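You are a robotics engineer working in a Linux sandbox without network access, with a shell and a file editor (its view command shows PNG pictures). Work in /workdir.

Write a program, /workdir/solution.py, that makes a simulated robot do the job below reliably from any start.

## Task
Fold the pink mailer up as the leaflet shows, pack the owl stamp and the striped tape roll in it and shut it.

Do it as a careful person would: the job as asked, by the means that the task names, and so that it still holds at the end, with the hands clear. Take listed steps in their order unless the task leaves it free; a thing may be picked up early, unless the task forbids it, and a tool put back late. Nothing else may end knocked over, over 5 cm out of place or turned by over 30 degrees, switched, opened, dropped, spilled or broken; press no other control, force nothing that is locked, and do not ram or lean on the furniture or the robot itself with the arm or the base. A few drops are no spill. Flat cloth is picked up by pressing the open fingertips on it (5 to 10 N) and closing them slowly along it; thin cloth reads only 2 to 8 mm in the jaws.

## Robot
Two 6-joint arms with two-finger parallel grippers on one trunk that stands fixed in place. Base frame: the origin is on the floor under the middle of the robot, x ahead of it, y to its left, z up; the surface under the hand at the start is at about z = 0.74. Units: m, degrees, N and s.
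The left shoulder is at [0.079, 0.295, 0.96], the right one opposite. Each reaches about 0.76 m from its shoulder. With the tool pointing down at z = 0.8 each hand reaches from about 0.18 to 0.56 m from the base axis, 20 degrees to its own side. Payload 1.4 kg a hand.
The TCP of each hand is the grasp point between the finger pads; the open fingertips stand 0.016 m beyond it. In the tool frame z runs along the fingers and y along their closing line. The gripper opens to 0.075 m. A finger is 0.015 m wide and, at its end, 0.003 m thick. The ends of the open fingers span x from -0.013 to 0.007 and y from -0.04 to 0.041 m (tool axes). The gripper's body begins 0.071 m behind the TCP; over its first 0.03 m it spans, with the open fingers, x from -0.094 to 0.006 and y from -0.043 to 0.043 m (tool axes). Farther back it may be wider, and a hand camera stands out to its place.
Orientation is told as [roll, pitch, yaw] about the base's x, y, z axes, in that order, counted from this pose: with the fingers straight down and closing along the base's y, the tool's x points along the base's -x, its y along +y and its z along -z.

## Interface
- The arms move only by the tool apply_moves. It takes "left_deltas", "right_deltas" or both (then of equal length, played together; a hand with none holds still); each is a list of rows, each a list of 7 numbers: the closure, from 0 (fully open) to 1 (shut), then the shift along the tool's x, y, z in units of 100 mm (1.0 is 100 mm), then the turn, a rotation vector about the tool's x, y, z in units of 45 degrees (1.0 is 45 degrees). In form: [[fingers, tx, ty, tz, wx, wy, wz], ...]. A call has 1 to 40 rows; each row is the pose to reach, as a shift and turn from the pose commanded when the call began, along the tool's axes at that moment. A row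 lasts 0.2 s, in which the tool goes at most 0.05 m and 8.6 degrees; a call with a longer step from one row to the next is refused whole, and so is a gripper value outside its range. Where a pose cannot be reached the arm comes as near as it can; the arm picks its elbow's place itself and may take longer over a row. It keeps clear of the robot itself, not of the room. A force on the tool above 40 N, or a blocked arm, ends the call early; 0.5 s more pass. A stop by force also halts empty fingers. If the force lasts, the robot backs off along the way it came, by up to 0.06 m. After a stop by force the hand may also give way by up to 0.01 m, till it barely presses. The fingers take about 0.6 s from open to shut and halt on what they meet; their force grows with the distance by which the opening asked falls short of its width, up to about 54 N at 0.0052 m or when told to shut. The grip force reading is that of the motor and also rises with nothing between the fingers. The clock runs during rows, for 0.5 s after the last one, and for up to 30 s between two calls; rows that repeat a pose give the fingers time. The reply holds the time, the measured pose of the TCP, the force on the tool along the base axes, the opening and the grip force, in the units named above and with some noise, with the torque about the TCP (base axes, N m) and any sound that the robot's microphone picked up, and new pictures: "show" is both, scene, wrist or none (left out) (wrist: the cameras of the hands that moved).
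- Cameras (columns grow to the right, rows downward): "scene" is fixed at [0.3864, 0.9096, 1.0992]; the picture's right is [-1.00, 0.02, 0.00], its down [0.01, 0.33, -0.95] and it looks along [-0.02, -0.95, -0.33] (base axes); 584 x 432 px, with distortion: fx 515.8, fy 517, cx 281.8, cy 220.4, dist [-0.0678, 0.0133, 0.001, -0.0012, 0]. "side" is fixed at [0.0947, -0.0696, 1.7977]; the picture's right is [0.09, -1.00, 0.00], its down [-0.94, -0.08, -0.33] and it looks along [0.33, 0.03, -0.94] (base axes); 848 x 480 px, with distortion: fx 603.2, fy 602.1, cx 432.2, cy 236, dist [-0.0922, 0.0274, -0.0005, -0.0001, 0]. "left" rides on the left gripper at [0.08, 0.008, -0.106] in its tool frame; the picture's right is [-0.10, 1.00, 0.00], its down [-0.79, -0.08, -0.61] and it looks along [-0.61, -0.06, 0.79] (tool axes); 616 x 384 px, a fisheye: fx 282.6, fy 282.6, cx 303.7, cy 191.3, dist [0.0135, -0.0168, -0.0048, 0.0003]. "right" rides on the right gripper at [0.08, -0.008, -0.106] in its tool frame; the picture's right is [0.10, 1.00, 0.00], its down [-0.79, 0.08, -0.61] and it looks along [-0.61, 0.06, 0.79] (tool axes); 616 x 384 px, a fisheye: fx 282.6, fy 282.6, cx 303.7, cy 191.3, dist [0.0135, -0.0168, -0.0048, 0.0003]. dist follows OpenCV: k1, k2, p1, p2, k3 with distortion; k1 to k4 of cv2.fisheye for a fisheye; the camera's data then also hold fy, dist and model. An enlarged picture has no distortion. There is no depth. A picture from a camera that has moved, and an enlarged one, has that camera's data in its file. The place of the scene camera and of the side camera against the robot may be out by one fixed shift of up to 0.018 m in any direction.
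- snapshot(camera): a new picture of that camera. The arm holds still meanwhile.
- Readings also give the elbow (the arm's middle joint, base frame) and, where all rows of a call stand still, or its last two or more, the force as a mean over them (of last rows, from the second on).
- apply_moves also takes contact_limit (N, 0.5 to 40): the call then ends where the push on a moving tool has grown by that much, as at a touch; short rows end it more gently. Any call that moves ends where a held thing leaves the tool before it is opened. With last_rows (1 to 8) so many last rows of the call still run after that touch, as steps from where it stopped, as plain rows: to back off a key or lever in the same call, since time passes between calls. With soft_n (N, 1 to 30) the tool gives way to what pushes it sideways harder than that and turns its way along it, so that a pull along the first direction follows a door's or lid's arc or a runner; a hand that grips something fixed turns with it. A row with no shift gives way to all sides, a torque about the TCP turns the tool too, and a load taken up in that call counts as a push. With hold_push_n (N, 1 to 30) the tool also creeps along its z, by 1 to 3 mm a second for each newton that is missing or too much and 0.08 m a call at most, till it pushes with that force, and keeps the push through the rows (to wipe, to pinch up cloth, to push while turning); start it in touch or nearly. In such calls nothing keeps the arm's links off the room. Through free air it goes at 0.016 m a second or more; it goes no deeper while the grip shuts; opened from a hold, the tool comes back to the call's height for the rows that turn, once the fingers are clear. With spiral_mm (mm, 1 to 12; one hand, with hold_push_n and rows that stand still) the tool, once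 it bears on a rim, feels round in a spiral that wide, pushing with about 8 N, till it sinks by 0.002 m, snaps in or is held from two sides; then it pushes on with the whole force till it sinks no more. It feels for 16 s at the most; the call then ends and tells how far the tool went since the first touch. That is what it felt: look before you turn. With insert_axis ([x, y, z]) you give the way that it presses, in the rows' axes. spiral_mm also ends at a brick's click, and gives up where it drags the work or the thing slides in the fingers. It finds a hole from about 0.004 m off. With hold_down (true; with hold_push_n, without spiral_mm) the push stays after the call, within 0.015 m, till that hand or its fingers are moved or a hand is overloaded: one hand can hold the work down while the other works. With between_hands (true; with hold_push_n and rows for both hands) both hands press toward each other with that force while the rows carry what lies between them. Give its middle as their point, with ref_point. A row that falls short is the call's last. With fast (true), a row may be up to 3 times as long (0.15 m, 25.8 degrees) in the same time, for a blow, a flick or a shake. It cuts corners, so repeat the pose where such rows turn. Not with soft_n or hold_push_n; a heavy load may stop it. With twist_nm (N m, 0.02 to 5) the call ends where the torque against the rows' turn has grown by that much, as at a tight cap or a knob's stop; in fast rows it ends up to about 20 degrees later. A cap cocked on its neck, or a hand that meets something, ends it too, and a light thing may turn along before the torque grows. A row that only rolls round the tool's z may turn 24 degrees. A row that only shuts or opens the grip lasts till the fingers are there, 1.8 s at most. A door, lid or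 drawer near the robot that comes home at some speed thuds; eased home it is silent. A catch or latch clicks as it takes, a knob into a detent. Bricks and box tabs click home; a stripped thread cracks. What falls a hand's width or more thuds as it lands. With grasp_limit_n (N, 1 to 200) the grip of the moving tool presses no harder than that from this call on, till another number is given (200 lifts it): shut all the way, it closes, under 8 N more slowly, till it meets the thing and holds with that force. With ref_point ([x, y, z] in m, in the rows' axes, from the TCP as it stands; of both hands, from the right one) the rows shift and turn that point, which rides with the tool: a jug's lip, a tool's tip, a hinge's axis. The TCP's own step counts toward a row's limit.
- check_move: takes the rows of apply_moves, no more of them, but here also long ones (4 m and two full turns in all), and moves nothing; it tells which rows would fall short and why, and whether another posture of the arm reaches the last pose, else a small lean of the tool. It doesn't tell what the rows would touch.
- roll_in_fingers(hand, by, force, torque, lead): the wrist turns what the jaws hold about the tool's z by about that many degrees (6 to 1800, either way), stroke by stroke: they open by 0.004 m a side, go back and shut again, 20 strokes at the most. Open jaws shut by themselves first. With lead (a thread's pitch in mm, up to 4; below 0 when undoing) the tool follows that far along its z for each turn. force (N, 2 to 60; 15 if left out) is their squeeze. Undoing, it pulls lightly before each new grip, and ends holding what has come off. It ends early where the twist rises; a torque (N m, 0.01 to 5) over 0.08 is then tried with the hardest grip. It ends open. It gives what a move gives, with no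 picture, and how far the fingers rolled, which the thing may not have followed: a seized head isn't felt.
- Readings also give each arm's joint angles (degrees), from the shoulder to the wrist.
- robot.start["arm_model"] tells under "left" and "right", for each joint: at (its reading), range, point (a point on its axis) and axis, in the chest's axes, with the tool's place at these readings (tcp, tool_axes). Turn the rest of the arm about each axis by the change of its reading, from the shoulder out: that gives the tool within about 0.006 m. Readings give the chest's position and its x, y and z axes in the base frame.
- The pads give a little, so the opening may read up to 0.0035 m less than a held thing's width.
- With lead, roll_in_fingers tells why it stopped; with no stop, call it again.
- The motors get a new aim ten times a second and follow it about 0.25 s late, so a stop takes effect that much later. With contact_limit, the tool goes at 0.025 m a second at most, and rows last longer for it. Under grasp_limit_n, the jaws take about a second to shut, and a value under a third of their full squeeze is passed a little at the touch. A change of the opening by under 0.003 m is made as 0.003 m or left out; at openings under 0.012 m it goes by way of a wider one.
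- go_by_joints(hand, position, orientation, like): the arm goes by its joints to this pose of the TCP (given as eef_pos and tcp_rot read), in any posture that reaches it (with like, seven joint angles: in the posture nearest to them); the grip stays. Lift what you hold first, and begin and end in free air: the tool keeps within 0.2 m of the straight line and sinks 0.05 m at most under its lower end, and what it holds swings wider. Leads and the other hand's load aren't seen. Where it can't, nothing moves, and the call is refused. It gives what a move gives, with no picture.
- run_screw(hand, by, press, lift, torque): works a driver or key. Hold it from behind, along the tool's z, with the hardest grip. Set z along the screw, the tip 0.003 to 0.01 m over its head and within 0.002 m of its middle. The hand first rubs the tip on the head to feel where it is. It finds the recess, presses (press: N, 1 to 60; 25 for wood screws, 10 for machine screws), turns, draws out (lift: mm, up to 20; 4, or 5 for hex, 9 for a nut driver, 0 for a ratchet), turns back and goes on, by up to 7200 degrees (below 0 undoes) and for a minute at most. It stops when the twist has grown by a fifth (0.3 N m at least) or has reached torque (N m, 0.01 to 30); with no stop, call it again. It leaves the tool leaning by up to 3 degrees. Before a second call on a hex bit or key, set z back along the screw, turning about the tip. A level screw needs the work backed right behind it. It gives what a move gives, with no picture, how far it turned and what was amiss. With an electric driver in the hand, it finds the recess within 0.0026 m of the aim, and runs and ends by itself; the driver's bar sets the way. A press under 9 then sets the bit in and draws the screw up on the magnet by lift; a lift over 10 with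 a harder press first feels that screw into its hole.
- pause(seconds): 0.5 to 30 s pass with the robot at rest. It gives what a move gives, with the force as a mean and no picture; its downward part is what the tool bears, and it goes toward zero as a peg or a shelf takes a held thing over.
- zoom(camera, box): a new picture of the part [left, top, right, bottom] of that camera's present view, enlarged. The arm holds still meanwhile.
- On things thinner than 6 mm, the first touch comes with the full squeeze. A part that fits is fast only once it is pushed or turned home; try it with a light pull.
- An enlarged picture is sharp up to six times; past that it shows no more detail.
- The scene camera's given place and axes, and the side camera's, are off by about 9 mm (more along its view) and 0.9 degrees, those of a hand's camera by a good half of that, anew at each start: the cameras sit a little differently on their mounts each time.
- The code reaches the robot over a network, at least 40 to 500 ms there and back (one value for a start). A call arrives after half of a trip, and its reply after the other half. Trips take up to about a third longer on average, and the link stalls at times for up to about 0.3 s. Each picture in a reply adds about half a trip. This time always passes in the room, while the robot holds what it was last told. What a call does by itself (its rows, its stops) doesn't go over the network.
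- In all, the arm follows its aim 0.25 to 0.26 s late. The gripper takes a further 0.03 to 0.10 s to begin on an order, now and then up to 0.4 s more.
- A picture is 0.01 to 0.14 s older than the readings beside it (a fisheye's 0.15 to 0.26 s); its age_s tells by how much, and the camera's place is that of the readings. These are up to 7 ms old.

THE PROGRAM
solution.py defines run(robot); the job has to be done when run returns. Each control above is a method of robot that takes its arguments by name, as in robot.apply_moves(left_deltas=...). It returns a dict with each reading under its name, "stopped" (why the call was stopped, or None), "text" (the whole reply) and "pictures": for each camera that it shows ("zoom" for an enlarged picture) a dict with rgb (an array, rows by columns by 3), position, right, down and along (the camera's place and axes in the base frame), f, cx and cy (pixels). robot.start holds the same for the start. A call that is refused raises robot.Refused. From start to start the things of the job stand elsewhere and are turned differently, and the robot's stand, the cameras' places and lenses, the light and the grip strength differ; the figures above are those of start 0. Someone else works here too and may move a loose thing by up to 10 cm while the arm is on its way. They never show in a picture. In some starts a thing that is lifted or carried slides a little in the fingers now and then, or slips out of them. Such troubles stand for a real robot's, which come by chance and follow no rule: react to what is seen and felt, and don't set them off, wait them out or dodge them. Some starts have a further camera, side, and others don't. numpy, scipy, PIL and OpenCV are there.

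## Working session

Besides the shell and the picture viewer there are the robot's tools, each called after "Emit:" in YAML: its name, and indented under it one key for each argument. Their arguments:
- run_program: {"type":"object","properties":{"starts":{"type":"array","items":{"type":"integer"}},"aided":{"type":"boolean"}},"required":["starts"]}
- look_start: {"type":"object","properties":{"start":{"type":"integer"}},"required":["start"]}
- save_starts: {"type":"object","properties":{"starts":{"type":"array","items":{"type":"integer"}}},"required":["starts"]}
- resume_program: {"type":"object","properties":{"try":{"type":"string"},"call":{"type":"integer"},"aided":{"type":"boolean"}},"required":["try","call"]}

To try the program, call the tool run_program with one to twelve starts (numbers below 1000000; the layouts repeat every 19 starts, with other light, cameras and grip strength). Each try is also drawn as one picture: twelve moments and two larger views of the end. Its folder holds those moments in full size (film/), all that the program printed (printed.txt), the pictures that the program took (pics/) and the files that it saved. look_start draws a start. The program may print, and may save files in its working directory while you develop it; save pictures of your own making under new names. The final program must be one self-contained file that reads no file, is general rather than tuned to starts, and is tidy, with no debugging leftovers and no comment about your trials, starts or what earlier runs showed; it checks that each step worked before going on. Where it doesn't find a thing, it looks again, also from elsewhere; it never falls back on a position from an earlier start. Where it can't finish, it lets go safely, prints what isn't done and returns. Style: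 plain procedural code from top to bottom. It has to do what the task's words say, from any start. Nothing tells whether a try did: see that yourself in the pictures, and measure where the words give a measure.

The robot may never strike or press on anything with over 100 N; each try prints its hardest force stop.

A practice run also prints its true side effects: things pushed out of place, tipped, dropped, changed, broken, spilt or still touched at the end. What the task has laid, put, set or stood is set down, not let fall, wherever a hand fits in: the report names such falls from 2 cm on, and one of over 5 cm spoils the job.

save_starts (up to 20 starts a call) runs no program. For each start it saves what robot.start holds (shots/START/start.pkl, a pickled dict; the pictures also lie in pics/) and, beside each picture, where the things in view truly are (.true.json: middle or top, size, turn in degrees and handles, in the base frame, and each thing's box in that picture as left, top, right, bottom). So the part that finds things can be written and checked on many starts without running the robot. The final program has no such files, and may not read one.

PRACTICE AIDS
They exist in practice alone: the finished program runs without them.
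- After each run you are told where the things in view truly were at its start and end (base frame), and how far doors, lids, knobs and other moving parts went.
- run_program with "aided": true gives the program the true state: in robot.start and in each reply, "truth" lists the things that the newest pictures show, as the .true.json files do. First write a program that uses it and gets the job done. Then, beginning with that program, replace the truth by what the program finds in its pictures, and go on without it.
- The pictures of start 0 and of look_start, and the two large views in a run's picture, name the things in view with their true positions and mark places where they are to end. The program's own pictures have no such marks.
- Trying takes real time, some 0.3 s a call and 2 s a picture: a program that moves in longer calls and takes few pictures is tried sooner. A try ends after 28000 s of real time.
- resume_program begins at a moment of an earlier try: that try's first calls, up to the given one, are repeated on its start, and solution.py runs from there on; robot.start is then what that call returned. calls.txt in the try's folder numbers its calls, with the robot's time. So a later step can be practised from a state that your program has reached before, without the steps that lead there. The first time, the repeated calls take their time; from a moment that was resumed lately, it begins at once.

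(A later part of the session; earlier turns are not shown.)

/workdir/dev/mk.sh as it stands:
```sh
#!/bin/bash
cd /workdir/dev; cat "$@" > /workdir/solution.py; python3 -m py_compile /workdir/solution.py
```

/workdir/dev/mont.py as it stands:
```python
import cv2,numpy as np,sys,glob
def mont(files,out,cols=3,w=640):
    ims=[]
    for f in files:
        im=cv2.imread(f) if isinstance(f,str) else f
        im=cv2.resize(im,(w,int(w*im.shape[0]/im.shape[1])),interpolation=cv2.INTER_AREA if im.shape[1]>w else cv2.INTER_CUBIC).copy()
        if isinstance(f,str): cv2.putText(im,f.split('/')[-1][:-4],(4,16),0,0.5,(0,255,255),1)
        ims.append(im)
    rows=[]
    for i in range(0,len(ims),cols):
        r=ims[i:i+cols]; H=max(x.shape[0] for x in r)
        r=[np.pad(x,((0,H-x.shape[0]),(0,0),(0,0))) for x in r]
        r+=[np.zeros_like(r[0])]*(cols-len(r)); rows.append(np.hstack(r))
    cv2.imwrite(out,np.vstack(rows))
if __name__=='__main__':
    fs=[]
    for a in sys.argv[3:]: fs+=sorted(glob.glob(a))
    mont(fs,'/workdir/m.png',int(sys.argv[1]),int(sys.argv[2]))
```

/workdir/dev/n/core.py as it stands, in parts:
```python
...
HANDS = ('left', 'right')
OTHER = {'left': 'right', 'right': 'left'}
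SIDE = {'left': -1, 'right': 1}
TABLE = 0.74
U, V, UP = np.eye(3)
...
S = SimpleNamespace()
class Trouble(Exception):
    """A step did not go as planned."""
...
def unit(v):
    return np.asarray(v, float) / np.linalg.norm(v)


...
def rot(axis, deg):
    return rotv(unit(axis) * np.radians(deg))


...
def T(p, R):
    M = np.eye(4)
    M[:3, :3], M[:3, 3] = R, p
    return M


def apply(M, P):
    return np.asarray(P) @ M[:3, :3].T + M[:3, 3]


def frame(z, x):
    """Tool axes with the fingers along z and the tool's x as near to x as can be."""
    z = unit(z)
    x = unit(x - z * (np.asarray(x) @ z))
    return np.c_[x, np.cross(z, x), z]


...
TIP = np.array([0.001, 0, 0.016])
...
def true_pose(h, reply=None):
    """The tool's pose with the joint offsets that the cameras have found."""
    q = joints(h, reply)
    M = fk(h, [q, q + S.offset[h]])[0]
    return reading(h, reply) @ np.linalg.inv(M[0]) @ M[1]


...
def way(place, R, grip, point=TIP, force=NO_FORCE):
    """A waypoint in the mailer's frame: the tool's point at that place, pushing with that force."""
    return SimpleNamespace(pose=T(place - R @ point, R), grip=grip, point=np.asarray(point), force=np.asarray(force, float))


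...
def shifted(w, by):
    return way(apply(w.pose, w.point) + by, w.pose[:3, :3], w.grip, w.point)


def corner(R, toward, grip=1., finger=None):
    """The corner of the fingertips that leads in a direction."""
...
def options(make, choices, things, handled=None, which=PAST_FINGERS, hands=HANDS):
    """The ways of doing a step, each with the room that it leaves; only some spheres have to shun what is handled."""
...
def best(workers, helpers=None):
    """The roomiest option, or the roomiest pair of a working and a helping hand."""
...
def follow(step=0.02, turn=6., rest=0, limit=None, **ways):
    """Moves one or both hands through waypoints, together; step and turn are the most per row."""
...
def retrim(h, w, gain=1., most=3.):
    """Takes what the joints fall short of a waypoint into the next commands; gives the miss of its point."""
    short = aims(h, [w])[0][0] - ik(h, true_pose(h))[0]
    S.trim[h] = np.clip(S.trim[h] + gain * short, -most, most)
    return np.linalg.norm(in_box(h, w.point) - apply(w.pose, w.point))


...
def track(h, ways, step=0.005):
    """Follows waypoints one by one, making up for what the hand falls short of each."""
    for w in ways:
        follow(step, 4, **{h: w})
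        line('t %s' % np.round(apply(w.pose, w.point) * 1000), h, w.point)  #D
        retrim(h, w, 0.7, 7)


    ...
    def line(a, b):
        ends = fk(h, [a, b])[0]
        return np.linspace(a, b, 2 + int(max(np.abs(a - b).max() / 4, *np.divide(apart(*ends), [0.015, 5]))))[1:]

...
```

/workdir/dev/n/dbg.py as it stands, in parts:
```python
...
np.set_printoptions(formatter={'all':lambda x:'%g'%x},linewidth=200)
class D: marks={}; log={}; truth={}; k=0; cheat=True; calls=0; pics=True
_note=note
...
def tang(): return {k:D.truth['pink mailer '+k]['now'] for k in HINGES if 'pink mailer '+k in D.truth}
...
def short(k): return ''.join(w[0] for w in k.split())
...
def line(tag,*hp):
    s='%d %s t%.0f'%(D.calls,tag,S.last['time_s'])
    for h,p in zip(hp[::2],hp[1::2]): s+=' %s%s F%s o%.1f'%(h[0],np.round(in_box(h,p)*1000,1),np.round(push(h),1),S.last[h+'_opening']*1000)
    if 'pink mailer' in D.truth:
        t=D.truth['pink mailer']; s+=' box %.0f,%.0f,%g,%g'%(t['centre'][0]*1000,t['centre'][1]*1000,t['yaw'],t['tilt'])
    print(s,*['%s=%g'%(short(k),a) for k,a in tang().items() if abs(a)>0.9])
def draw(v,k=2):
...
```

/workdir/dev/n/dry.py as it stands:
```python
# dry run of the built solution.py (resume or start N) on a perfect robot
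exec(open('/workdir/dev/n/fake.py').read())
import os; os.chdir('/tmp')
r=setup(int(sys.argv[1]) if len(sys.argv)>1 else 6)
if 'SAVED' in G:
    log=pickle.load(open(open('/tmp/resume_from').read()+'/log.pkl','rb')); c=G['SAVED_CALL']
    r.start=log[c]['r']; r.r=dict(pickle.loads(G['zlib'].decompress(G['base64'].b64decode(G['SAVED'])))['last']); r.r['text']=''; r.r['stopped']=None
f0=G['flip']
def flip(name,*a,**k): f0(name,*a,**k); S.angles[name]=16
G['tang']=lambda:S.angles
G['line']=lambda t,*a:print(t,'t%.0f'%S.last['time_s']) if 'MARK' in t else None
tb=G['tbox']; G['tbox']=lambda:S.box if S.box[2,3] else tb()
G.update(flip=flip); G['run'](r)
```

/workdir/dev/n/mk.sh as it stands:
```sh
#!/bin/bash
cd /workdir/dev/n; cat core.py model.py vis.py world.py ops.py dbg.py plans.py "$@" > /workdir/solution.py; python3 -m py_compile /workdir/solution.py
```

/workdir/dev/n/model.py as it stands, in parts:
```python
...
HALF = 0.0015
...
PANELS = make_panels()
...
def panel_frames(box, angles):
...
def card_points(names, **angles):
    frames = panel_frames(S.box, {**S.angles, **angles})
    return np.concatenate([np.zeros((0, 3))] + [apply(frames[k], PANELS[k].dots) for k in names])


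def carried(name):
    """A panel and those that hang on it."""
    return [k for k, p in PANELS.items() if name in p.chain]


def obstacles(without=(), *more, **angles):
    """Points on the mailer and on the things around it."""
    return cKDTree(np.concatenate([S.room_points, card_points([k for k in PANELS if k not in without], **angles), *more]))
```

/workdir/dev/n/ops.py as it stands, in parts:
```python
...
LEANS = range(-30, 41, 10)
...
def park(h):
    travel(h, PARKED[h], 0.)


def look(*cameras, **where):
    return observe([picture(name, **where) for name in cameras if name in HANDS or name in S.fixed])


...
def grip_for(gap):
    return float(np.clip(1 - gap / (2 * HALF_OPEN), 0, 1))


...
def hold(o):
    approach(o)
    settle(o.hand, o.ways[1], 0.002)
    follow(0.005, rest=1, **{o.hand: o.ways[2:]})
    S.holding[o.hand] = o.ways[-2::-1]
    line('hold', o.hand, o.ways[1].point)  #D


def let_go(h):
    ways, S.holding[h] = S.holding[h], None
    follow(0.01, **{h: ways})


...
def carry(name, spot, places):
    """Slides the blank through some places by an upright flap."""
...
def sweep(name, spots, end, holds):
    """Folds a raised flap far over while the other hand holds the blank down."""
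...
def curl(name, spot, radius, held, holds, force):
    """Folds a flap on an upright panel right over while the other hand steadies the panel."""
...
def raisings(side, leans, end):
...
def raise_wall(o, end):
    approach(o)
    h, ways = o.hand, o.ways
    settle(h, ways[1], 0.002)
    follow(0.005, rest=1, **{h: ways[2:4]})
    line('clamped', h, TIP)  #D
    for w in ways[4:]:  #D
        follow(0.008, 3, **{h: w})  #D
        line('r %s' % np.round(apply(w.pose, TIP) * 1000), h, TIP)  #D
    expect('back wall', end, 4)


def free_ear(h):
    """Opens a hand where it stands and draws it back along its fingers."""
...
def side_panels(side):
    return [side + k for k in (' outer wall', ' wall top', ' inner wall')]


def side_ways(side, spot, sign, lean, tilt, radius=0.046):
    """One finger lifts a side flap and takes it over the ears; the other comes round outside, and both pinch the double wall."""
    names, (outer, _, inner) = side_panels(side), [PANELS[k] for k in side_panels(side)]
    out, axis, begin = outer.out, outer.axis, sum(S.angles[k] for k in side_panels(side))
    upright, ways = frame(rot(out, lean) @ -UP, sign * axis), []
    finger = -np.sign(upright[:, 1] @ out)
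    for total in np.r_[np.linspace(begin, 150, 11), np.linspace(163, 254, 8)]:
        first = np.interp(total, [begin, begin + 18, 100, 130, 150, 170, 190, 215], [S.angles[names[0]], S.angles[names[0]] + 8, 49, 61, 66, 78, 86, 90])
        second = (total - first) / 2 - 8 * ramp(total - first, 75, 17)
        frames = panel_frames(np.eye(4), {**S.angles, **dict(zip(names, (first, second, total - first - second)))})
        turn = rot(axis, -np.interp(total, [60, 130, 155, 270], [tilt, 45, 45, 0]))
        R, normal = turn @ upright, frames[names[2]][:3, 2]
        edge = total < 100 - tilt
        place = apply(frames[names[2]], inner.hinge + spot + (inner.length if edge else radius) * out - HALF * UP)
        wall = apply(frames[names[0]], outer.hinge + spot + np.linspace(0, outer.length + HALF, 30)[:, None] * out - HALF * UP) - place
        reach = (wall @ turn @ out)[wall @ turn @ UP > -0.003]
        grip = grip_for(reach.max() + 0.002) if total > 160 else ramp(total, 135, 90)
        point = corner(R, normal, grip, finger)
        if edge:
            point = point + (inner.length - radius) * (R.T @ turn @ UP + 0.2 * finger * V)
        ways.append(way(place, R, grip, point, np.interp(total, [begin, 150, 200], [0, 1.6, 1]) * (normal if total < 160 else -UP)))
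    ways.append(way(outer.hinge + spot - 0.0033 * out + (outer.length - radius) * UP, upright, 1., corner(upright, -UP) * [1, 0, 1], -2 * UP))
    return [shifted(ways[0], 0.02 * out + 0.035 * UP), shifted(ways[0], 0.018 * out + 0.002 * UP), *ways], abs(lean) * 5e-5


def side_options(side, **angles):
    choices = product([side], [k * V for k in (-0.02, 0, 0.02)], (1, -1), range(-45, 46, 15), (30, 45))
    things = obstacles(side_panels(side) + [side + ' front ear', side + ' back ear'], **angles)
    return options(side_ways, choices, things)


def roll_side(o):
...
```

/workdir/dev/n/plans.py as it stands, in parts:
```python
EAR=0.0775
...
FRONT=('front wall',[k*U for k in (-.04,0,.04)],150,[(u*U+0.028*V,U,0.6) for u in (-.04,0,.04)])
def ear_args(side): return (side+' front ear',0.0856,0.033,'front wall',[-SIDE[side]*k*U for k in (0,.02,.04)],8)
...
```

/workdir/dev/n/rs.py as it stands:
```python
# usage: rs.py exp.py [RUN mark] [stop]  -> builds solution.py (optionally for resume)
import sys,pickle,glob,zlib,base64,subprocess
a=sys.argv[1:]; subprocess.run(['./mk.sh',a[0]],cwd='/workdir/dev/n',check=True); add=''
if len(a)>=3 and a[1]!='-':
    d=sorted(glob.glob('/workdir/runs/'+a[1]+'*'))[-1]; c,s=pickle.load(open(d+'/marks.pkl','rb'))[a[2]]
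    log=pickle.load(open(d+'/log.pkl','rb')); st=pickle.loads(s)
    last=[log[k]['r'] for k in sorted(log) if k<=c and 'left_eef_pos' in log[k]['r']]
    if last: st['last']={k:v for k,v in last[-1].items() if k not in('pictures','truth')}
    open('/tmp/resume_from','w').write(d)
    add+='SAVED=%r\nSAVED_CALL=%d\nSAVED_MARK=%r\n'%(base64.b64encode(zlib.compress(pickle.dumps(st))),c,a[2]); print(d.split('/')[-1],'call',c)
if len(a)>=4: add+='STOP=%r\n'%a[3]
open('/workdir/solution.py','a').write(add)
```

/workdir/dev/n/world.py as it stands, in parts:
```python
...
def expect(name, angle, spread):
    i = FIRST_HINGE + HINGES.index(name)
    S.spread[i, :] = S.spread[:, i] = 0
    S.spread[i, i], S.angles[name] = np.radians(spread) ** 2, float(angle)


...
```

View /workdir/m.png

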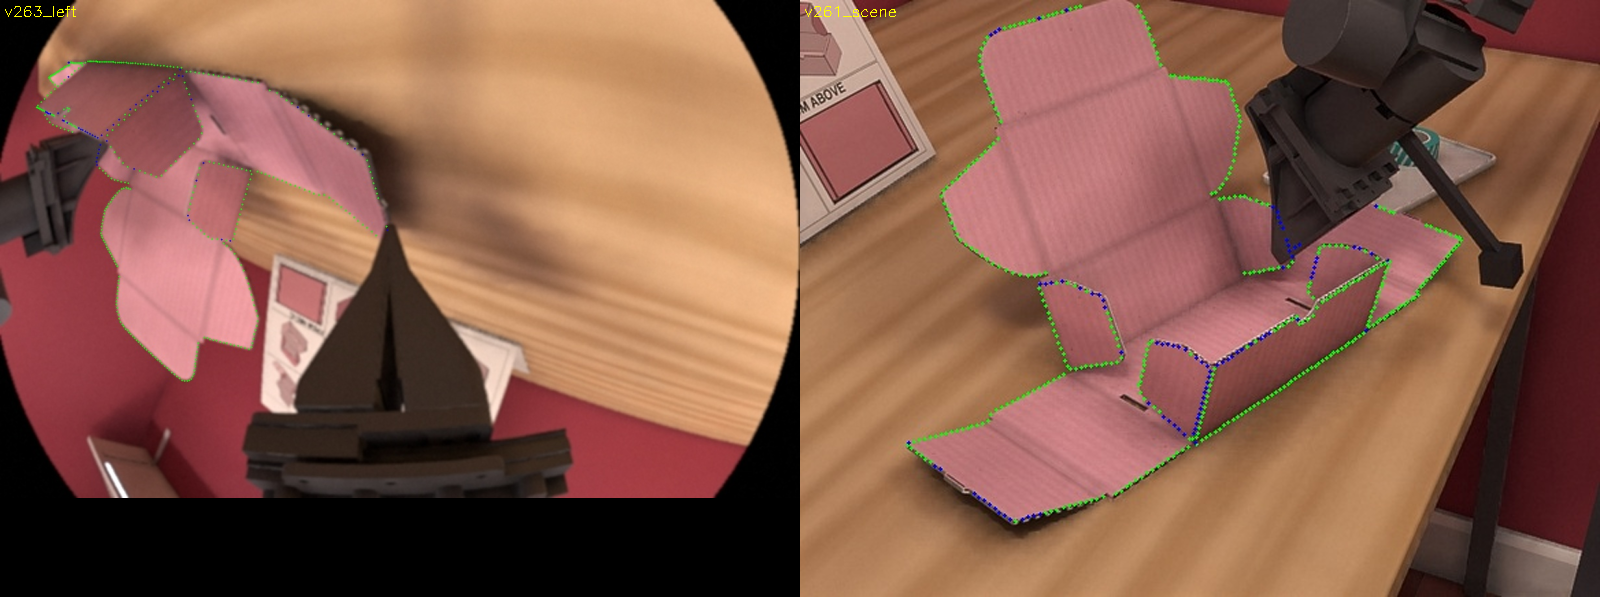

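```bash
cd /workdir/dev/n; python3 - <<'EOF'
s=open('ops.py').read()
a=s.index('def side_ways('); b=s.index('def side_options(')
s=s[:a]+'''ROLL = [(2, 9, 36), (88, 9, 35), (91, 14, 39), (91, 92, 42), (90, 92, 80)]


def side_ways(side, spot, sign, lean, tilt, deep=0.013):
    """One finger lifts a side flap and takes it over the ears; the other comes down outside, and both pinch the double wall."""
    names, (outer, _, inner) = side_panels(side), [PANELS[k] for k in side_panels(side)]
    out, axis = outer.out, outer.axis
    upright, ways = frame(rot(out, lean) @ -UP, sign * axis), []
    finger = -np.sign(upright[:, 1] @ out)
    stages = np.array([[S.angles[k] for k in names], *ROLL])
    totals = stages.sum(1)
    for total in np.r_[totals[0], totals[:2].mean(), np.arange(totals[1], 140, 8), np.arange(146, 262, 11)]:
        folds = [np.interp(total, totals, column) for column in stages.T]
        M = panel_frames(np.eye(4), {**S.angles, **dict(zip(names, folds))})[names[2]]
        R, normal = rot(axis, -np.interp(total, [70, 150, 200, 262], [tilt, 12, 10, 0])) @ upright, M[:3, 2]
        edge, shank = apply(M, inner.hinge + spot + inner.length * out - HALF * UP), unit([0, 0.2 * finger, -1])
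        if R @ shank @ normal > 0:
            floor = 0.002 + R @ (corner(R, normal) - corner(R, -UP)) @ UP
            place, along = edge, shank * np.clip((edge[2] - floor) / (R @ shank)[2], 0.003, deep)
        else:
            place, along = edge - deep * M[:3, :3] @ out, 0
        grip = grip_for((outer.hinge - place) @ out / abs(R[:, 1] @ out) + np.interp(total, [185, 205], [0.01, 0.002]))
        push = np.interp(total, [totals[0], totals[1], 130, 150, 200, 220], [0, 1.5, 1.2, 2.4, 2.4, 0]) * (normal if total < 160 else -UP)
        ways.append(way(place, R, grip, corner(R, normal, grip, finger) + along, push))
    ways.append(way(outer.hinge + spot - 0.0033 * out + (deep + 0.003) * UP, upright, 1., corner(upright, -UP) * [1, 0, 1]))
    return [shifted(ways[0], 0.02 * out + 0.035 * UP), shifted(ways[0], 0.018 * out + 0.002 * UP), *ways], abs(lean) * 5e-5


'''+s[b:]
open('ops.py','w').write(s)
s=open('core.py').read()
s=s.replace('''        retrim(h, w, 0.7, 7)
''','''        if retrim(h, w, 0.7, np.array([2.5, 2.5, 2.5, 7, 7, 7])) > 0.016:
            raise Trouble('the %s hand is held up' % h)
''')
open('core.py','w').write(s)
EOF
cat > e1.py <<'EOF'
def first():
    for h in HANDS: park(h)
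    look('left','right','scene')
def place(x,y,yaw,name='left back ear',spot=EAR*V): carry(name,spot,[T([x,y,TABLE],rot(UP,yaw))])
def r1(side):
    swept=[card_points(carried('back wall'),**{'back wall':a}) for a in (30,60)]
    spots=[(-SIDE[side]*0.12*U+v*V,a,0.6,sign,lean,6) for v in (-.02,0.02) for a in (U,V) for sign in (1,-1) for lean in LEANS]
    o,helper=best(raisings(side,(5,20,35),60),options(press_ways,spots,obstacles((),*swept)))
    hold(helper); raise_wall(o,60); h=o.hand
    follow(0.008,3,**{h:o.ways[-2:7:-1]}); line('down',h,TIP); free_ear(h); expect('back wall',25,5); look(h,'scene')
def r2(side):
    R=raisings(side,(44,50,56),87); a=S.angles['back wall']; S.angles['back wall']=87
    w,o=best(side_options(OTHER[side]),R); S.angles['back wall']=a
    raise_wall(o,87); S.holding[o.hand]=True; let_go(w.hand); look(o.hand,'scene'); S.next=(w.hand,w.again.args)
def s1():
    h,args=S.next; o=options(side_ways,[args],obstacles(PANELS),hands=[h])[0]; roll_side(o); look(h,'scene')
def rel():
    h=S.next[0]; free_ear(OTHER[h]); line('ear free',h,TIP); look(OTHER[h],'scene'); free_ear(h); line('free',h,TIP); look(h,'scene')
STEPS=[('first',first),('s2',None),
 ('place',lambda:place(.42,.10,-115)),
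 ('fsw',lambda:sweep(*FRONT)),
 ('lea',lambda:curl(*ear_args('left'))),
 ('rea',lambda:curl(*ear_args('right'))),
 ('r1',lambda:r1('right')),
 ('r2',lambda:r2('right')),
 ('sd1',s1),('rel',rel),
]
EOF
python3 - <<'EOF'
s=open('/workdir/dev/n/ops.py').read()
s=s.replace('''    for w in ways[4:]:  #D
        follow(0.008, 3, **{h: w})  #D
        line('r %s' % np.round(apply(w.pose, TIP) * 1000), h, TIP)  #D
''','''    follow(0.008, 3, rest=1, **{h: ways[4:]})
    line('raised %s' % np.round(apply(ways[-1].pose, TIP) * 1000), h, TIP)  #D
''')
open('/workdir/dev/n/ops.py','w').write(s)
s=open('/workdir/dev/n/dbg.py').read()
s=s.replace("""    print(s,*['%s=%g'%(short(k),a) for k,a in tang().items() if abs(a)>0.9])""","""    now=tang(); every='MARK' in tag
    print(s,*['%s=%g'%(short(k),a) for k,a in now.items() if (abs(a)>0.9 if every else abs(a-D.said.get(k,0))>0.45)]); D.said.update({k:a for k,a in now.items() if every or abs(a-D.said.get(k,0))>0.45})""")
s=s.replace("class D: marks={};","class D: said={}; marks={};")
open('/workdir/dev/n/dbg.py','w').write(s)
EOF
python3 rs.py e1.py 022 rea; python3 dry.py
```

```text
022_start6 call 226
  go left room 36/23 [7 54 78 48 90 72] press_ways [-0.12 0.02 0] [0 1 0] 0.6 1 0 6
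  go right room 23/23 [27 57 69 46 77 53] raise_ways right 5 76 60
== MARK r1 cpu1 t505
  go right room 7/7 [26 75 36 74 68 42] raise_ways right 44 76 87
== MARK r2 cpu2 t519
  go left room 34/7 [-14 52 89 31 49 -28] side_ways left [-0 -0.02 -0] -1 -30 30
== MARK sd1 cpu2 t558
== MARK rel cpu2 t565
```

Emit:
resume_program:
  try: "022_start6"
  call: 226
  aided: true

```text
start 6: the program ran to its end; ended at 593 s after 65 calls; force stops 0; side effects: mailer left side is still touched; mailer left inner is still touched; mailer right front ear is still touched; picture: runs/024_start6/film.png
truly, at the start (base frame, m): pink mailer middle [0.419, 0.116, 0.741], turned -105.0 degrees; owl stamp middle [0.41, -0.171, 0.753], turned 165.0 degrees; pink mailer inside top [0.423, 0.115, 0.743], turned -105.0 degrees; striped tape roll middle [0.383, -0.249, 0.753], turned -20.0 degrees; order tray middle [0.397, -0.209, 0.744], turned 160.0 degrees; pink mailer right inner wall middle [0.371, -0.067, 0.741], turned to -0.0 degrees (shut 90.0, open 0.0); pink mailer right wall top middle [0.38, -0.034, 0.741], turned to -0.0 degrees (shut 90.0, open 0.0); pink mailer front wall middle [0.339, 0.137, 0.741], turned to 0.0 degrees (shut 90.0, open 0.0); pink mailer right outer wall middle [0.388, 0.0, 0.741], turned to -0.0 degrees (shut 90.0, open 0.0); pink mailer right front ear middle [0.313, 0.032, 0.741], turned to -0.0 degrees (shut 90.0, open 0.0); pink mailer left front ear middle [0.367, 0.24, 0.741], turned to -0.0 degrees (shut 90.0, open 0.0); pink mailer right back ear middle [0.471, -0.009, 0.741], turned to 0.0 degrees (shut 90.0, open 0.0); pink mailer left outer wall middle [0.449, 0.232, 0.741], turned to -0.0 degrees (shut 90.0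, open 0.0); pink mailer right lid wing middle [0.552, -0.023, 0.741], turned to 0.0 degrees (shut 90.0, open 0.0); pink mailer left wall top middle [0.458, 0.266, 0.741], turned to -0.0 degrees (shut 90.0, open 0.0); pink mailer back wall middle [0.499, 0.095, 0.741], turned to -0.0 degrees (shut 90.0, open 0.0)
truly, at the end (base frame, m): pink mailer middle [0.398, 0.136, 0.776], turned -109.0 degrees; owl stamp middle [0.41, -0.171, 0.753], turned 165.0 degrees; pink mailer inside top [0.402, 0.134, 0.776], turned -109.0 degrees; striped tape roll middle [0.383, -0.249, 0.753], turned -20.0 degrees; pink mailer left front ear middle [0.401, 0.217, 0.831], turned to 88.9 degrees (shut 90.0, open 0.0); pink mailer left inner wall middle [0.43, 0.189, 0.828], turned to 104.9 degrees (shut 90.0, open 0.0); pink mailer left outer wall middle [0.434, 0.212, 0.82], turned to 88.2 degrees (shut 90.0, open 0.0); pink mailer left wall top middle [0.441, 0.203, 0.852], turned to 40.2 degrees (shut 90.0, open 0.0); pink mailer right front ear middle [0.346, 0.062, 0.806], turned to 99.8 degrees (shut 90.0, open 0.0); pink mailer right outer wall middle [0.359, 0.024, 0.759], turned to 3.1 degrees (shut 90.0, open 0.0); pink mailer right wall top middle [0.348, -0.009, 0.756], turned to -0.5 degrees (shut 90.0, open 0.0); pink mailer left back ear middle [0.48, 0.193, 0.811], turned to 88.4 degrees (shut 90.0, open 0.0); pink mailer right back ear middle [0.423, 0.031, 0.784], turned to 82.8 degrees (shut 90.0, open 0.0); pink mailer front wall middle [0.352, 0.145, 0.821], turned to 78.2 degrees (shut 90.0, open 0.0); pink mailer right inner wall middle [0.34, -0.042, 0.76], turned to 16.6 degrees (shut 90.0, open 0.0); pink mailer back wall middle [0.468, 0.11, 0.782], turned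 to 55.6 degrees (shut 90.0, open 0.0)
truly, parts that move: pink mailer right inner wall turns from 90 (shut) to 0 (open) degrees: -0 at the start, -0 to 16.7 on the way, 16.6 at the end; pink mailer right wall top turns from 90 (shut) to 0 (open) degrees: -0 at the start, -0.5 to -0 on the way, -0.5 at the end; pink mailer front wall turns from 90 (shut) to 0 (open) degrees: 0 at the start, 0 to 78.2 on the way, 78.2 at the end; pink mailer right outer wall turns from 90 (shut) to 0 (open) degrees: -0 at the start, -0 to 3.1 on the way, 3.1 at the end; pink mailer right front ear turns from 90 (shut) to 0 (open) degrees: -0 at the start, -0 to 99.9 on the way, 99.8 at the end; pink mailer left front ear turns from 90 (shut) to 0 (open) degrees: -0 at the start, -0 to 92.3 on the way, 88.9 at the end; pink mailer right back ear turns from 90 (shut) to 0 (open) degrees: 0 at the start, 0 to 102.2 on the way, 82.8 at the end; pink mailer left outer wall turns from 90 (shut) to 0 (open) degrees: -0 at the start, -0 to 90.8 on the way, 88.2 at the end
0 -19.6 111.1] F[0.6 -0.2 -0.2] o0.0 box 416,106,-113,0 low=62.3
267 t [-84 -20 111] t558 l[-83.2 -19.8 112.3] F[0.4 -0.1 -0.6] o15.0 box 416,106,-113,0 low=72.5 lwt=9.4 liw=36.4
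268 t [-68 -20 110] t559 l[-67.9 -21.6 109] F[0.2 -0.2 -0.5] o30.6 box 416,106,-113,0 bw=86.5 low=82.7 lwt=8.4 liw=34.1
269 t [-56 -20 106] t560 l[-54.6 -21.8 105.5] F[0.3 0.3 -1.1] o43.7 box 416,106,-113,0 low=90.8 liw=33.1
270 t [-47 -20 99] t562 l[-44.6 -21.9 98] F[-0 -0.1 -1.4] o52.4 box 416,106,-113,0 lwt=12.7 liw=42.6
271 t [-41 -20 90] t564 l[-40.1 -21.8 92] F[-0.1 1 -3.4] o58.4 box 416,106,-113,0 lwt=13.5 liw=50.3
272 t [-37 -20 81] t565 l[-38.6 -21.5 80.4] F[-0.5 1.3 -3.6] o61.6 box 416,106,-113,0 low=89.7 liw=65.5
273 t [-35 -20 71] t566 l[-37.2 -21.4 69.8] F[-0.3 1.3 -3.3] o64.6 box 416,106,-113,0 low=90.5 lwt=12.9 liw=78.3
274 t [-34 -20 61] t568 l[-36.5 -21.2 59.6] F[-0 1.5 -3.1] o61.6 box 416,106,-113,0 lwt=12.1 liw=91.1
275 t [-36 -20 51] t570 l[-37.3 -19.3 51.7] F[0.1 1.5 -3.4] o55.7 box 416,106,-113,0 low=89.8 lwt=11.1 liw=101.9
276 t [-40 -20 42] t572 l[-38.1 -16.1 45.3] F[-0.2 1.2 -2.8] o51.5 box 417,106,-113,0 low=89.2 lwt=10.4 liw=109.1
277 t [-45 -20 33] t573 l[-44.1 -13.7 38.4] F[-0.1 1.1 -2.9] o46.7 box 416,106,-113,0 lbe=99.5 lwt=8.6 liw=120.4
278 t [-52 -20 27] t575 l[-51.9 -14.3 29.7] F[-0.4 0.6 -2.8] o39.1 box 416,106,-113,0 lfe=89.5 lbe=94.5 low=89.9 liw=131.3
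279 t [-60 -20 22] t576 l[-58 -14 27.4] F[-0.6 0.9 -4.7] o31.7 box 416,106,-113,0 lbe=92.8 low=90.4 lwt=19.8 liw=128.9
280 t [-68 -20 19] t577 l[-68.2 -14.6 24.8] F[-0.9 1.7 -7.2] o21.9 box 416,106,-113,0 lbe=91.5 lwt=35.2 liw=125.5
281 pinched t579 l[-86.1 -14.9 22.3] F[-0.8 1.7 -8.1] o8.0 r[90.4 30 24] F[0.2 0.6 -9.1] o2.1 box 416,106,-113,0 lbe=89.9 lwt=55.9 liw=123.4
283 see left,scene 0.65  t579 box 416,106,-113,0
283 == MARK sd1 cpu3 t579 box 416,106,-113,0 fw=77.2 bw=86.7 lfe=89.9 lbe=89.9 low=90.4 lwt=56.3 liw=123.1 rfe=94.5 rbe=77.6 riw=16.6
285 ear free t586 l[-84.2 -7.8 26.1] F[-0.7 1.7 -8] o8.0 box 416,106,-114,0 fw=78 lwt=57 liw=122.4 rfe=92.1 rbe=82.6 rlw=-1.3
287 see right,scene 0.67  t586 box 416,106,-114,0
289 free t592 l[-85.1 -33.2 76.6] F[0.1 -0.9 1.9] o37.3 box 398,136,-109,18 bw=55.6 lfe=88.9 lbe=88.4 low=88.2 lwt=40.2 liw=104.9 rfe=99.9 row=3.1
   box moved [-20.1 -28.6] 5.0
291 see left,scene 0.05  t592 box 398,136,-109,18
291 == MARK rel cpu3 t592 box 398,136,-109,18 fw=78.2 bw=55.6 lfe=88.9 lbe=88.4 low=88.2 lwt=40.2 liw=104.9 rfe=99.8 rbe=82.8 row=3.1 riw=16.6 rlw=-1.3
```

```bash
cd /workdir; cut -c1-175 runs/024*/printed.txt | head -26; python3 dev/mont.py 2 800 "runs/024*/v283_*.jpg" "runs/024*/v287_scene.jpg" "runs/024*/v291_scene.jpg"
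```

```text
  go left room 36/23 [7 54 78 48 90 72] press_ways [-0.12 0.02 0] [0 1 0] 0.6 1 0 6
228 see left 0.80  t482 box 419,106,-114,0 fw=77 lfe=92.3 lbe=101 liw=16.7 rfe=94.6 rbe=102.2 rwt=-0.5 riw=16.7
231 hold t487 l[-120.9 19.5 4.4] F[0.4 0.1 -7.9] o30.6 box 419,106,-114,0
  go right room 23/23 [27 57 69 46 77 53] raise_ways right 5 76 60
233 see right 0.60  t492 box 419,106,-114,0
236 clamped t498 r[91.2 76.1 23.7] F[-0.2 -0.1 -0.3] o2.1 box 419,106,-114,0 rbe=76
237 raised [91 44 34] t504 r[91.9 44.2 30.6] F[0.3 0.6 -2.4] o2.1 box 418,106,-114,0 bw=58.9
238 down t507 r[93.3 59.5 30.6] F[0.5 -0.1 -1.2] o2.1 box 418,106,-114,0 bw=33.5 rbe=75.5
242 see right,scene 0.72  t511 box 418,106,-114,0 bw=22.9 rbe=82.5
242 == MARK r1 cpu1 t511 box 418,106,-114,0 fw=77 bw=22.9 lfe=92.2 lbe=101 liw=16.7 rfe=94.6 rbe=82.5 riw=16.7
  go right room 11/11 [25 80 25 81 66 41] raise_ways right 44 76 87
244 see right 0.84  t516 box 418,106,-114,0
247 clamped t521 r[90.9 64.2 31.7] F[0.2 -0.1 -0.1] o2.1 box 418,106,-114,0 bw=22.4 rbe=75.8
248 raised [91 30 27] t528 r[89.6 28 23] F[-0.1 1.3 -9.5] o2.1 box 418,106,-114,0 bw=85.8 rbe=76.6
251 see right,scene 0.75  t530 box 418,106,-114,0
251 == MARK r2 cpu2 t530 box 418,106,-114,0 fw=77 bw=85.9 lfe=92.2 lbe=101 liw=16.7 rfe=94.5 rbe=76.6 riw=16.7
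  go left room 34/11 [-14 52 88 32 49 -28] side_ways left [-0 -0.02 -0] -1 -30 30
253 see left 0.75  t534 box 418,106,-114,0
256 t [-216 -20 18] t539 l[-223.1 -19.2 15.9] F[1.1 0.6 -0.9] o0.0 box 418,106,-114,0
257 t [-210 -20 34] t541 l[-211.6 -19.6 31.4] F[1 0 0.5] o0.0 box 418,106,-114,0 low=1.4 lwt=2.7 liw=22.1
258 t [-200 -20 48] t543 l[-199.6 -19.9 48.8] F[1.5 0 0.3] o0.0 box 418,106,-114,0 low=2.1 lwt=8.4 liw=34.9
259 t [-193 -20 63] t545 l[-189.8 -21.3 62.9] F[1.3 -0.1 0.5] o0.0 box 418,106,-114,0 low=7.8 lwt=10.2 liw=37.7
260 t [-183 -20 77] t547 l[-179.1 -23.4 74.5] F[0.6 0.3 0.7] o0.0 box 418,106,-114,0 low=11.9 lwt=12.6 liw=42.1
261 t [-171 -20 90] t548 l[-170.3 -21.3 88.4] F[0.8 0.5 0.8] o0.0 box 418,106,-114,0 low=20.3 liw=40.8
262 t [-156 -20 88] t550 l[-154.6 -17.7 89] F[0.6 -0.2 0.8] o0.0 box 417,106,-114,0 low=30 lwt=11.4 liw=39.3
263 t [-143 -20 97] t552 l[-143 -19.1 97.5] F[0.8 -0.2 0.4] o0.0 box 417,106,-114,0 low=37.8 lwt=10.8 liw=38.4 rbe=77.5
```

View /workdir/m.png

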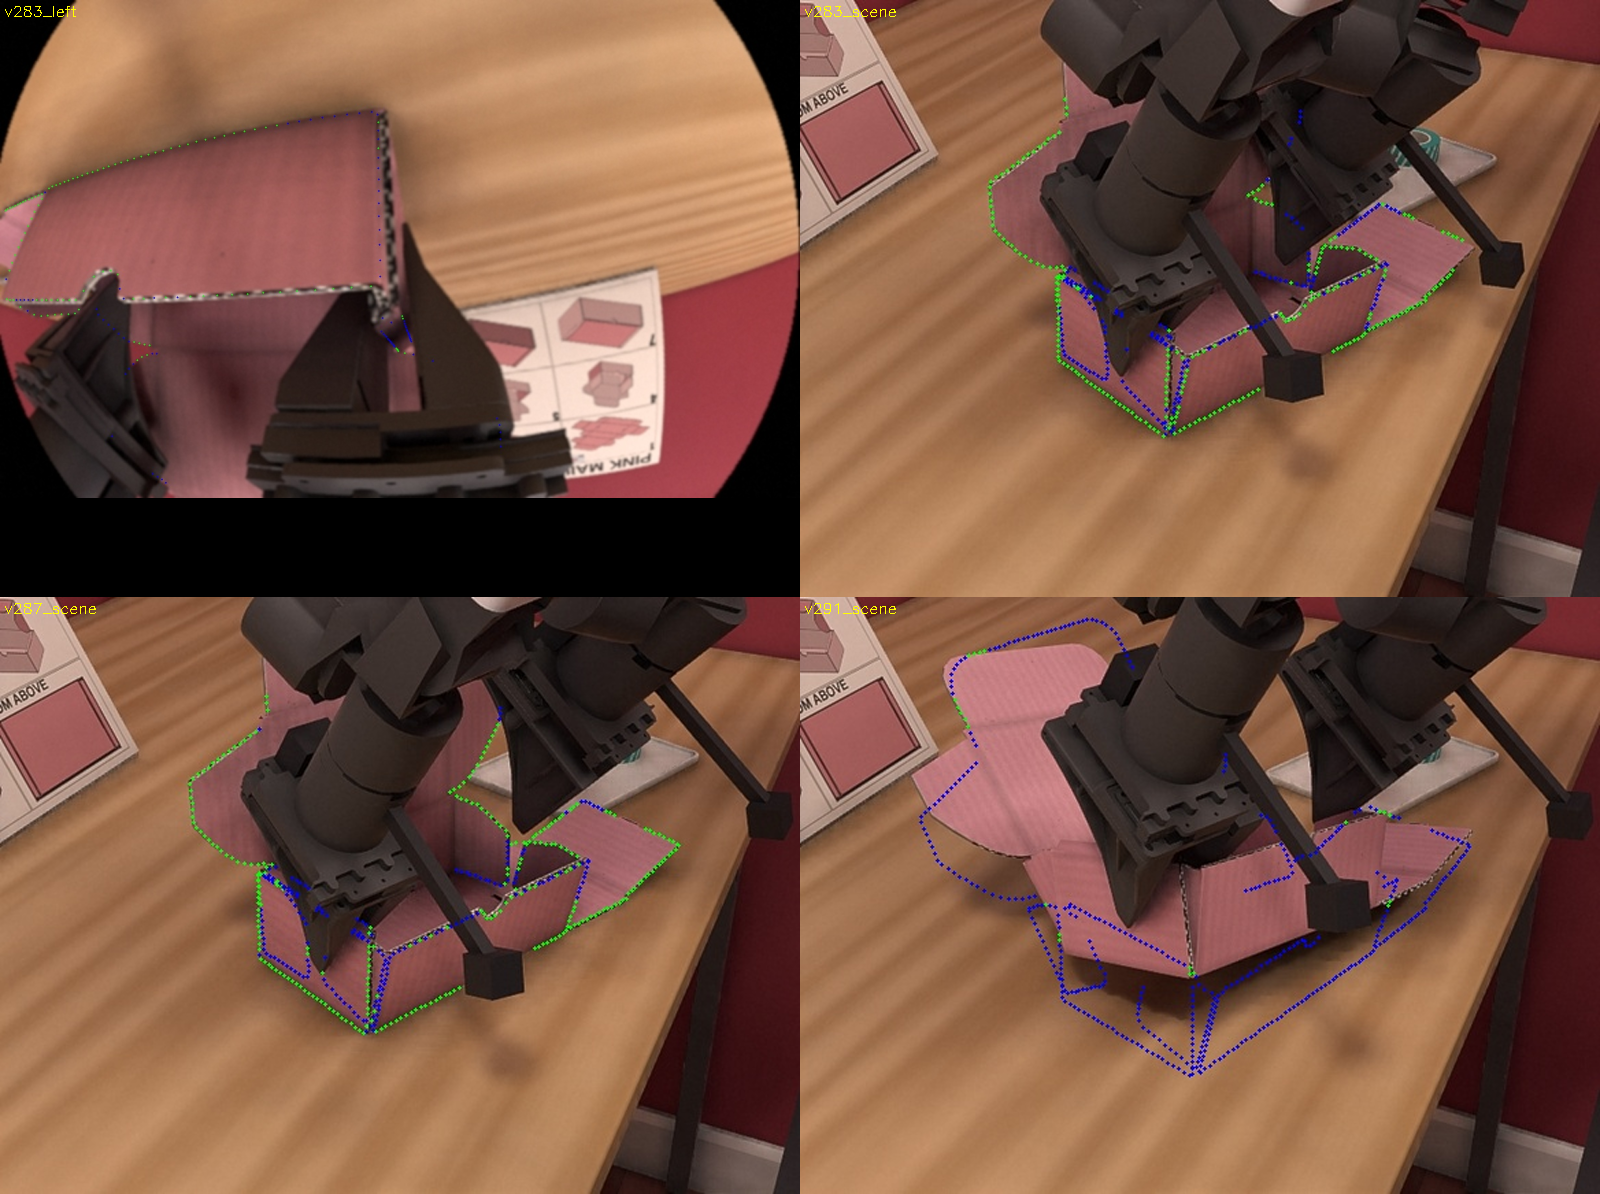

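```bash
cd /workdir/dev/n
python3 - <<'EOF'
s=open('ops.py').read()
a=s.index('ROLL = ['); b=s.index('def side_options(')
s=s[:a]+'''# Stages of rolling a side: steps, the three folds, the finger's place on the inner wall and its push.
ROLL = [(2, 2, 9, 36, 0.047, 1.5), (6, 48, 10, 36, 0.047, 1.2), (4, 88, 4, 24, 0.016, 1.8), (1, 92, 11, 36, 0.016, 6),
        (6, 92, 98, 38, 0.016, 6), (5, 90, 95, 76, 0.044, 2.5)]


def side_ways(side, spot, sign, lean, tilt):
    """One finger lifts a side flap and takes it over the ears; the other comes down outside, and both pinch the double wall."""
    names, (outer, _, inner) = side_panels(side), [PANELS[k] for k in side_panels(side)]
    out, axis = outer.out, outer.axis
    upright, ways = frame(rot(out, lean) @ -UP, sign * axis), []
    finger = -np.sign(upright[:, 1] @ out)
    stages = [np.array([*[S.angles[k] for k in names], 0.047, 0])]
    for steps, *stage in ROLL:
        stages += list(np.linspace(stages[-1], stage, steps + 1)[1:])
    for *folds, radius, force in stages:
        M, total = panel_frames(np.eye(4), {**S.angles, **dict(zip(names, folds))})[names[2]], sum(folds)
        R, normal = rot(axis, -np.interp(total, [70, 140, 210, 262], [tilt, 15, 15, 0])) @ upright, M[:3, 2]
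        edge, shank = apply(M, inner.hinge + spot + inner.length * out - HALF * UP), unit([0, 0.2 * finger, -1])
        if R @ shank @ normal > 0 and total < 90:
            floor = 0.002 + R @ (corner(R, normal) - corner(R, -UP)) @ UP
            place, along = edge, shank * np.clip((edge[2] - floor) / (R @ shank)[2], 0.003, inner.length - radius)
        else:
            place, along = edge - (inner.length - radius) * M[:3, :3] @ out, 0
        grip = grip_for((outer.hinge - place) @ out / abs(R[:, 1] @ out) + np.interp(total, [185, 205], [0.01, 0.002]))
        ways.append(way(place, R, grip, corner(R, normal, grip, finger) + along, force * (normal if total < 180 else normal * UP)))
    ways.append(way(outer.hinge + spot - 0.0033 * out + 0.017 * UP, upright, 1., corner(upright, -UP) * [1, 0, 1]))
    return [shifted(ways[0], 0.02 * out + 0.035 * UP), shifted(ways[0], 0.018 * out + 0.002 * UP), *ways], abs(lean) * 5e-5


'''+s[b:]
open('ops.py','w').write(s)
s=open('e1.py').read()
s=s.replace("h=S.next[0]; free_ear(OTHER[h]); line('ear free',h,TIP); look(OTHER[h],'scene'); free_ear(h); line('free',h,TIP); look(h,'scene')",
"""h=S.next[0]; here=np.linalg.inv(S.box)@true_pose(h)
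    for g in (0.85,0.7,0.4): follow(rest=1,**{h:way(apply(here,TIP),here[:3,:3],g)}); line('open',h,TIP)
    look(h,'scene')""")
open('e1.py','w').write(s)
EOF
python3 rs.py e1.py 024 r2; python3 dry.py
```

```text
024_start6 call 251
  go left room 34/11 [-14 52 88 32 49 -28] side_ways left [-0 -0.02 -0] -1 -30 30
== MARK sd1 cpu1 t569
== MARK rel cpu1 t572
```

Emit:
resume_program:
  try: "024_start6"
  call: 251
  aided: true

```text
start 6: the program ran to its end; ended at 583 s after 37 calls; force stops 0; side effects: mailer right back ear is still touched; mailer left inner is still touched; picture: runs/025_start6/film.png
truly, at the start (base frame, m): pink mailer middle [0.419, 0.116, 0.741], turned -105.0 degrees; owl stamp middle [0.41, -0.171, 0.753], turned 165.0 degrees; pink mailer inside top [0.423, 0.115, 0.743], turned -105.0 degrees; striped tape roll middle [0.383, -0.249, 0.753], turned -20.0 degrees; order tray middle [0.397, -0.209, 0.744], turned 160.0 degrees; pink mailer right inner wall middle [0.371, -0.067, 0.741], turned to -0.0 degrees (shut 90.0, open 0.0); pink mailer right wall top middle [0.38, -0.034, 0.741], turned to -0.0 degrees (shut 90.0, open 0.0); pink mailer front wall middle [0.339, 0.137, 0.741], turned to 0.0 degrees (shut 90.0, open 0.0); pink mailer right outer wall middle [0.388, 0.0, 0.741], turned to -0.0 degrees (shut 90.0, open 0.0); pink mailer right front ear middle [0.313, 0.032, 0.741], turned to -0.0 degrees (shut 90.0, open 0.0); pink mailer left front ear middle [0.367, 0.24, 0.741], turned to -0.0 degrees (shut 90.0, open 0.0); pink mailer right back ear middle [0.471, -0.009, 0.741], turned to 0.0 degrees (shut 90.0, open 0.0); pink mailer left outer wall middle [0.449, 0.232, 0.741], turned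 to -0.0 degrees (shut 90.0, open 0.0); pink mailer right lid wing middle [0.552, -0.023, 0.741], turned to 0.0 degrees (shut 90.0, open 0.0); pink mailer left wall top middle [0.458, 0.266, 0.741], turned to -0.0 degrees (shut 90.0, open 0.0); pink mailer back wall middle [0.499, 0.095, 0.741], turned to -0.0 degrees (shut 90.0, open 0.0)
truly, at the end (base frame, m): pink mailer middle [0.416, 0.106, 0.741], turned -113.0 degrees; owl stamp middle [0.41, -0.171, 0.753], turned 165.0 degrees; pink mailer inside top [0.419, 0.104, 0.743], turned -113.0 degrees; striped tape roll middle [0.383, -0.249, 0.753], turned -20.0 degrees; pink mailer left outer wall middle [0.45, 0.188, 0.773], turned to 89.0 degrees (shut 90.0, open 0.0); pink mailer right back ear middle [0.41, 0.011, 0.773], turned to 78.1 degrees (shut 90.0, open 0.0); pink mailer left inner wall middle [0.443, 0.172, 0.781], turned to 104.6 degrees (shut 90.0, open 0.0); pink mailer left front ear middle [0.416, 0.198, 0.775], turned to 89.2 degrees (shut 90.0, open 0.0); pink mailer left wall top middle [0.449, 0.186, 0.807], turned to 52.5 degrees (shut 90.0, open 0.0); pink mailer left back ear middle [0.477, 0.172, 0.773], turned to 89.8 degrees (shut 90.0, open 0.0); pink mailer right outer wall middle [0.369, -0.005, 0.742], turned to 0.1 degrees (shut 90.0, open 0.0); pink mailer right front ear middle [0.351, 0.043, 0.775], turned to 94.5 degrees (shut 90.0, open 0.0); pink mailer right wall top middle [0.356, -0.037, 0.742], turned to -0.5 degrees (shut 90.0, open 0.0); pink mailer right lid wing middle [0.43, -0.009, 0.854], turned to 0.0 degrees (shut 90.0, open 0.0); pink mailer front wall middle [0.362, 0.128, 0.772], turned to 78.5 degrees (shut 90.0, open 0.0); pink mailer back wall middle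 [0.465, 0.085, 0.773], turned to 86.7 degrees (shut 90.0, open 0.0)
truly, parts that move: pink mailer right inner wall turns from 90 (shut) to 0 (open) degrees: -0 at the start, -0 to 16.7 on the way, 16.6 at the end; pink mailer right wall top turns from 90 (shut) to 0 (open) degrees: -0 at the start, -0.5 to -0 on the way, -0.5 at the end; pink mailer front wall turns from 90 (shut) to 0 (open) degrees: 0 at the start, 0 to 78.5 on the way, 78.5 at the end; pink mailer right outer wall turns from 90 (shut) to 0 (open) degrees: -0 at the start, -0 to 0.1 on the way, 0.1 at the end; pink mailer right front ear turns from 90 (shut) to 0 (open) degrees: -0 at the start, -0 to 94.6 on the way, 94.5 at the end; pink mailer left front ear turns from 90 (shut) to 0 (open) degrees: -0 at the start, -0 to 92.4 on the way, 89.2 at the end; pink mailer right back ear turns from 90 (shut) to 0 (open) degrees: 0 at the start, 0 to 102.2 on the way, 78.1 at the end; pink mailer left outer wall turns from 90 (shut) to 0 (open) degrees: -0 at the start, -0 to 90.8 on the way, 89 at the end
6 l[-105.7 -19 98.9] F[0.9 -0 -0.7] o0.0 box 416,106,-113,0 low=60.2 lwt=9.9 liw=40.5
267 t [-95 -20 93] t558 l[-93.3 -19.8 93.6] F[0.8 -0.1 -0.9] o2.1 box 416,106,-113,0 low=72.2 lwt=8.6 liw=37.1
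268 t [-85 -20 86] t559 l[-83.9 -20.8 88.2] F[1.2 0.6 -2.3] o14.3 box 416,106,-113,0 bw=86.5 low=83.5 lwt=6.1 liw=30.9
269 t [-74 -20 83] t561 l[-67.8 -24.4 77.5] F[1.9 -0.5 -3.3] o24.2 box 415,106,-113,0 low=90.8 lwt=18.2 liw=44.9
270 t [-69 -20 79] t563 l[-67.9 -24.4 75.9] F[0.7 -0.1 -4.2] o30.1 box 415,106,-113,0 lbe=102.5 lwt=21.5 liw=47.6
271 t [-66 -20 74] t564 l[-69.1 -24.3 74.3] F[0.1 1.3 -6.7] o33.1 box 415,106,-113,0 lbe=101.2 lwt=23 liw=51
272 t [-64 -20 69] t565 l[-66.4 -23.8 66.6] F[-0.6 1.7 -6.5] o33.1 box 415,106,-113,0 lwt=41.6 liw=60.2
273 t [-64 -20 63] t567 l[-67.6 -22.6 62.3] F[0.1 2.3 -6.8] o29.4 box 415,106,-113,0 low=87.5 lwt=52.8 liw=61.5
274 t [-65 -20 57] t569 l[-64.8 -21.6 55.1] F[-0.4 1.6 -4.7] o25.5 box 415,106,-113,0 low=89.2 lwt=68.4 liw=60.5
275 t [-68 -20 52] t570 l[-66.4 -20.1 51.9] F[-0.6 1.8 -3.8] o22.8 box 415,106,-113,0 lfe=91 lbe=96.3 lwt=69.7 liw=69.3
276 t [-66 -20 47] t571 l[-65.4 -18.8 50.1] F[-0.5 2.6 -4.9] o22.8 box 415,106,-113,0 lbe=95.5 low=88.7 liw=72.2
277 t [-66 -20 40] t572 l[-66 -16.2 46.3] F[-0.6 3.3 -6.3] o22.8 box 416,106,-113,0 lfe=89.7 lbe=93.7 lwt=68.2 liw=78.9
278 t [-67 -20 34] t573 l[-66.4 -11.6 38.5] F[-0.9 2 -4.9] o22.5 box 416,106,-113,0 lfe=89.1 lbe=91.9 lwt=65.7 liw=89
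279 t [-69 -20 27] t574 l[-70.5 -10.7 34.7] F[-0.9 2.4 -6.4] o20.0 box 416,106,-113,0 lbe=91 lwt=64.8 liw=96.7
280 t [-73 -20 21] t576 l[-73.6 -8.2 28.2] F[-1.3 1.5 -6.4] o17.5 box 416,106,-113,0 lbe=90.1 low=89.3 lwt=62.5 liw=105.5
281 pinched t578 l[-85.5 -9.8 27.5] F[-1.2 1.8 -8.6] o8.3 r[90.2 29.9 24.1] F[0.2 0.8 -9.2] o2.1 box 415,106,-113,0 lfe=89.9 low=90.3 lwt=61.4 liw=118.3
283 see left,scene 0.63  t578 box 415,106,-113,0
283 == MARK sd1 cpu1 t578 box 415,106,-113,0 fw=77.2 bw=86.7 lfe=89.9 lbe=89.8 low=90.3 lwt=61.1 liw=118.6 rfe=94.5 rbe=78.1 riw=16.6
284 open t580 l[-82.8 -2.4 30.2] F[-1.1 1.1 -4.2] o11.5 box 416,106,-113,0 fw=78.4 lwt=56 liw=119.9
285 open t581 l[-83.3 -3 28.5] F[-1 0.5 -3] o22.5 box 416,106,-113,0 lwt=53.5 liw=115.2
286 open t582 l[-83.8 -3.8 27.3] F[-0.9 0.4 -2.4] o44.6 box 416,106,-113,0 lfe=89.2 low=89 lwt=52.5 liw=104.6
288 see left,scene 0.61  t582 box 416,106,-113,0
288 == MARK rel cpu1 t582 box 416,106,-113,0 fw=78.5 bw=86.7 lfe=89.2 lbe=89.8 low=89 lwt=52.5 liw=104.6 rfe=94.5 rbe=78.1 riw=16.6
```

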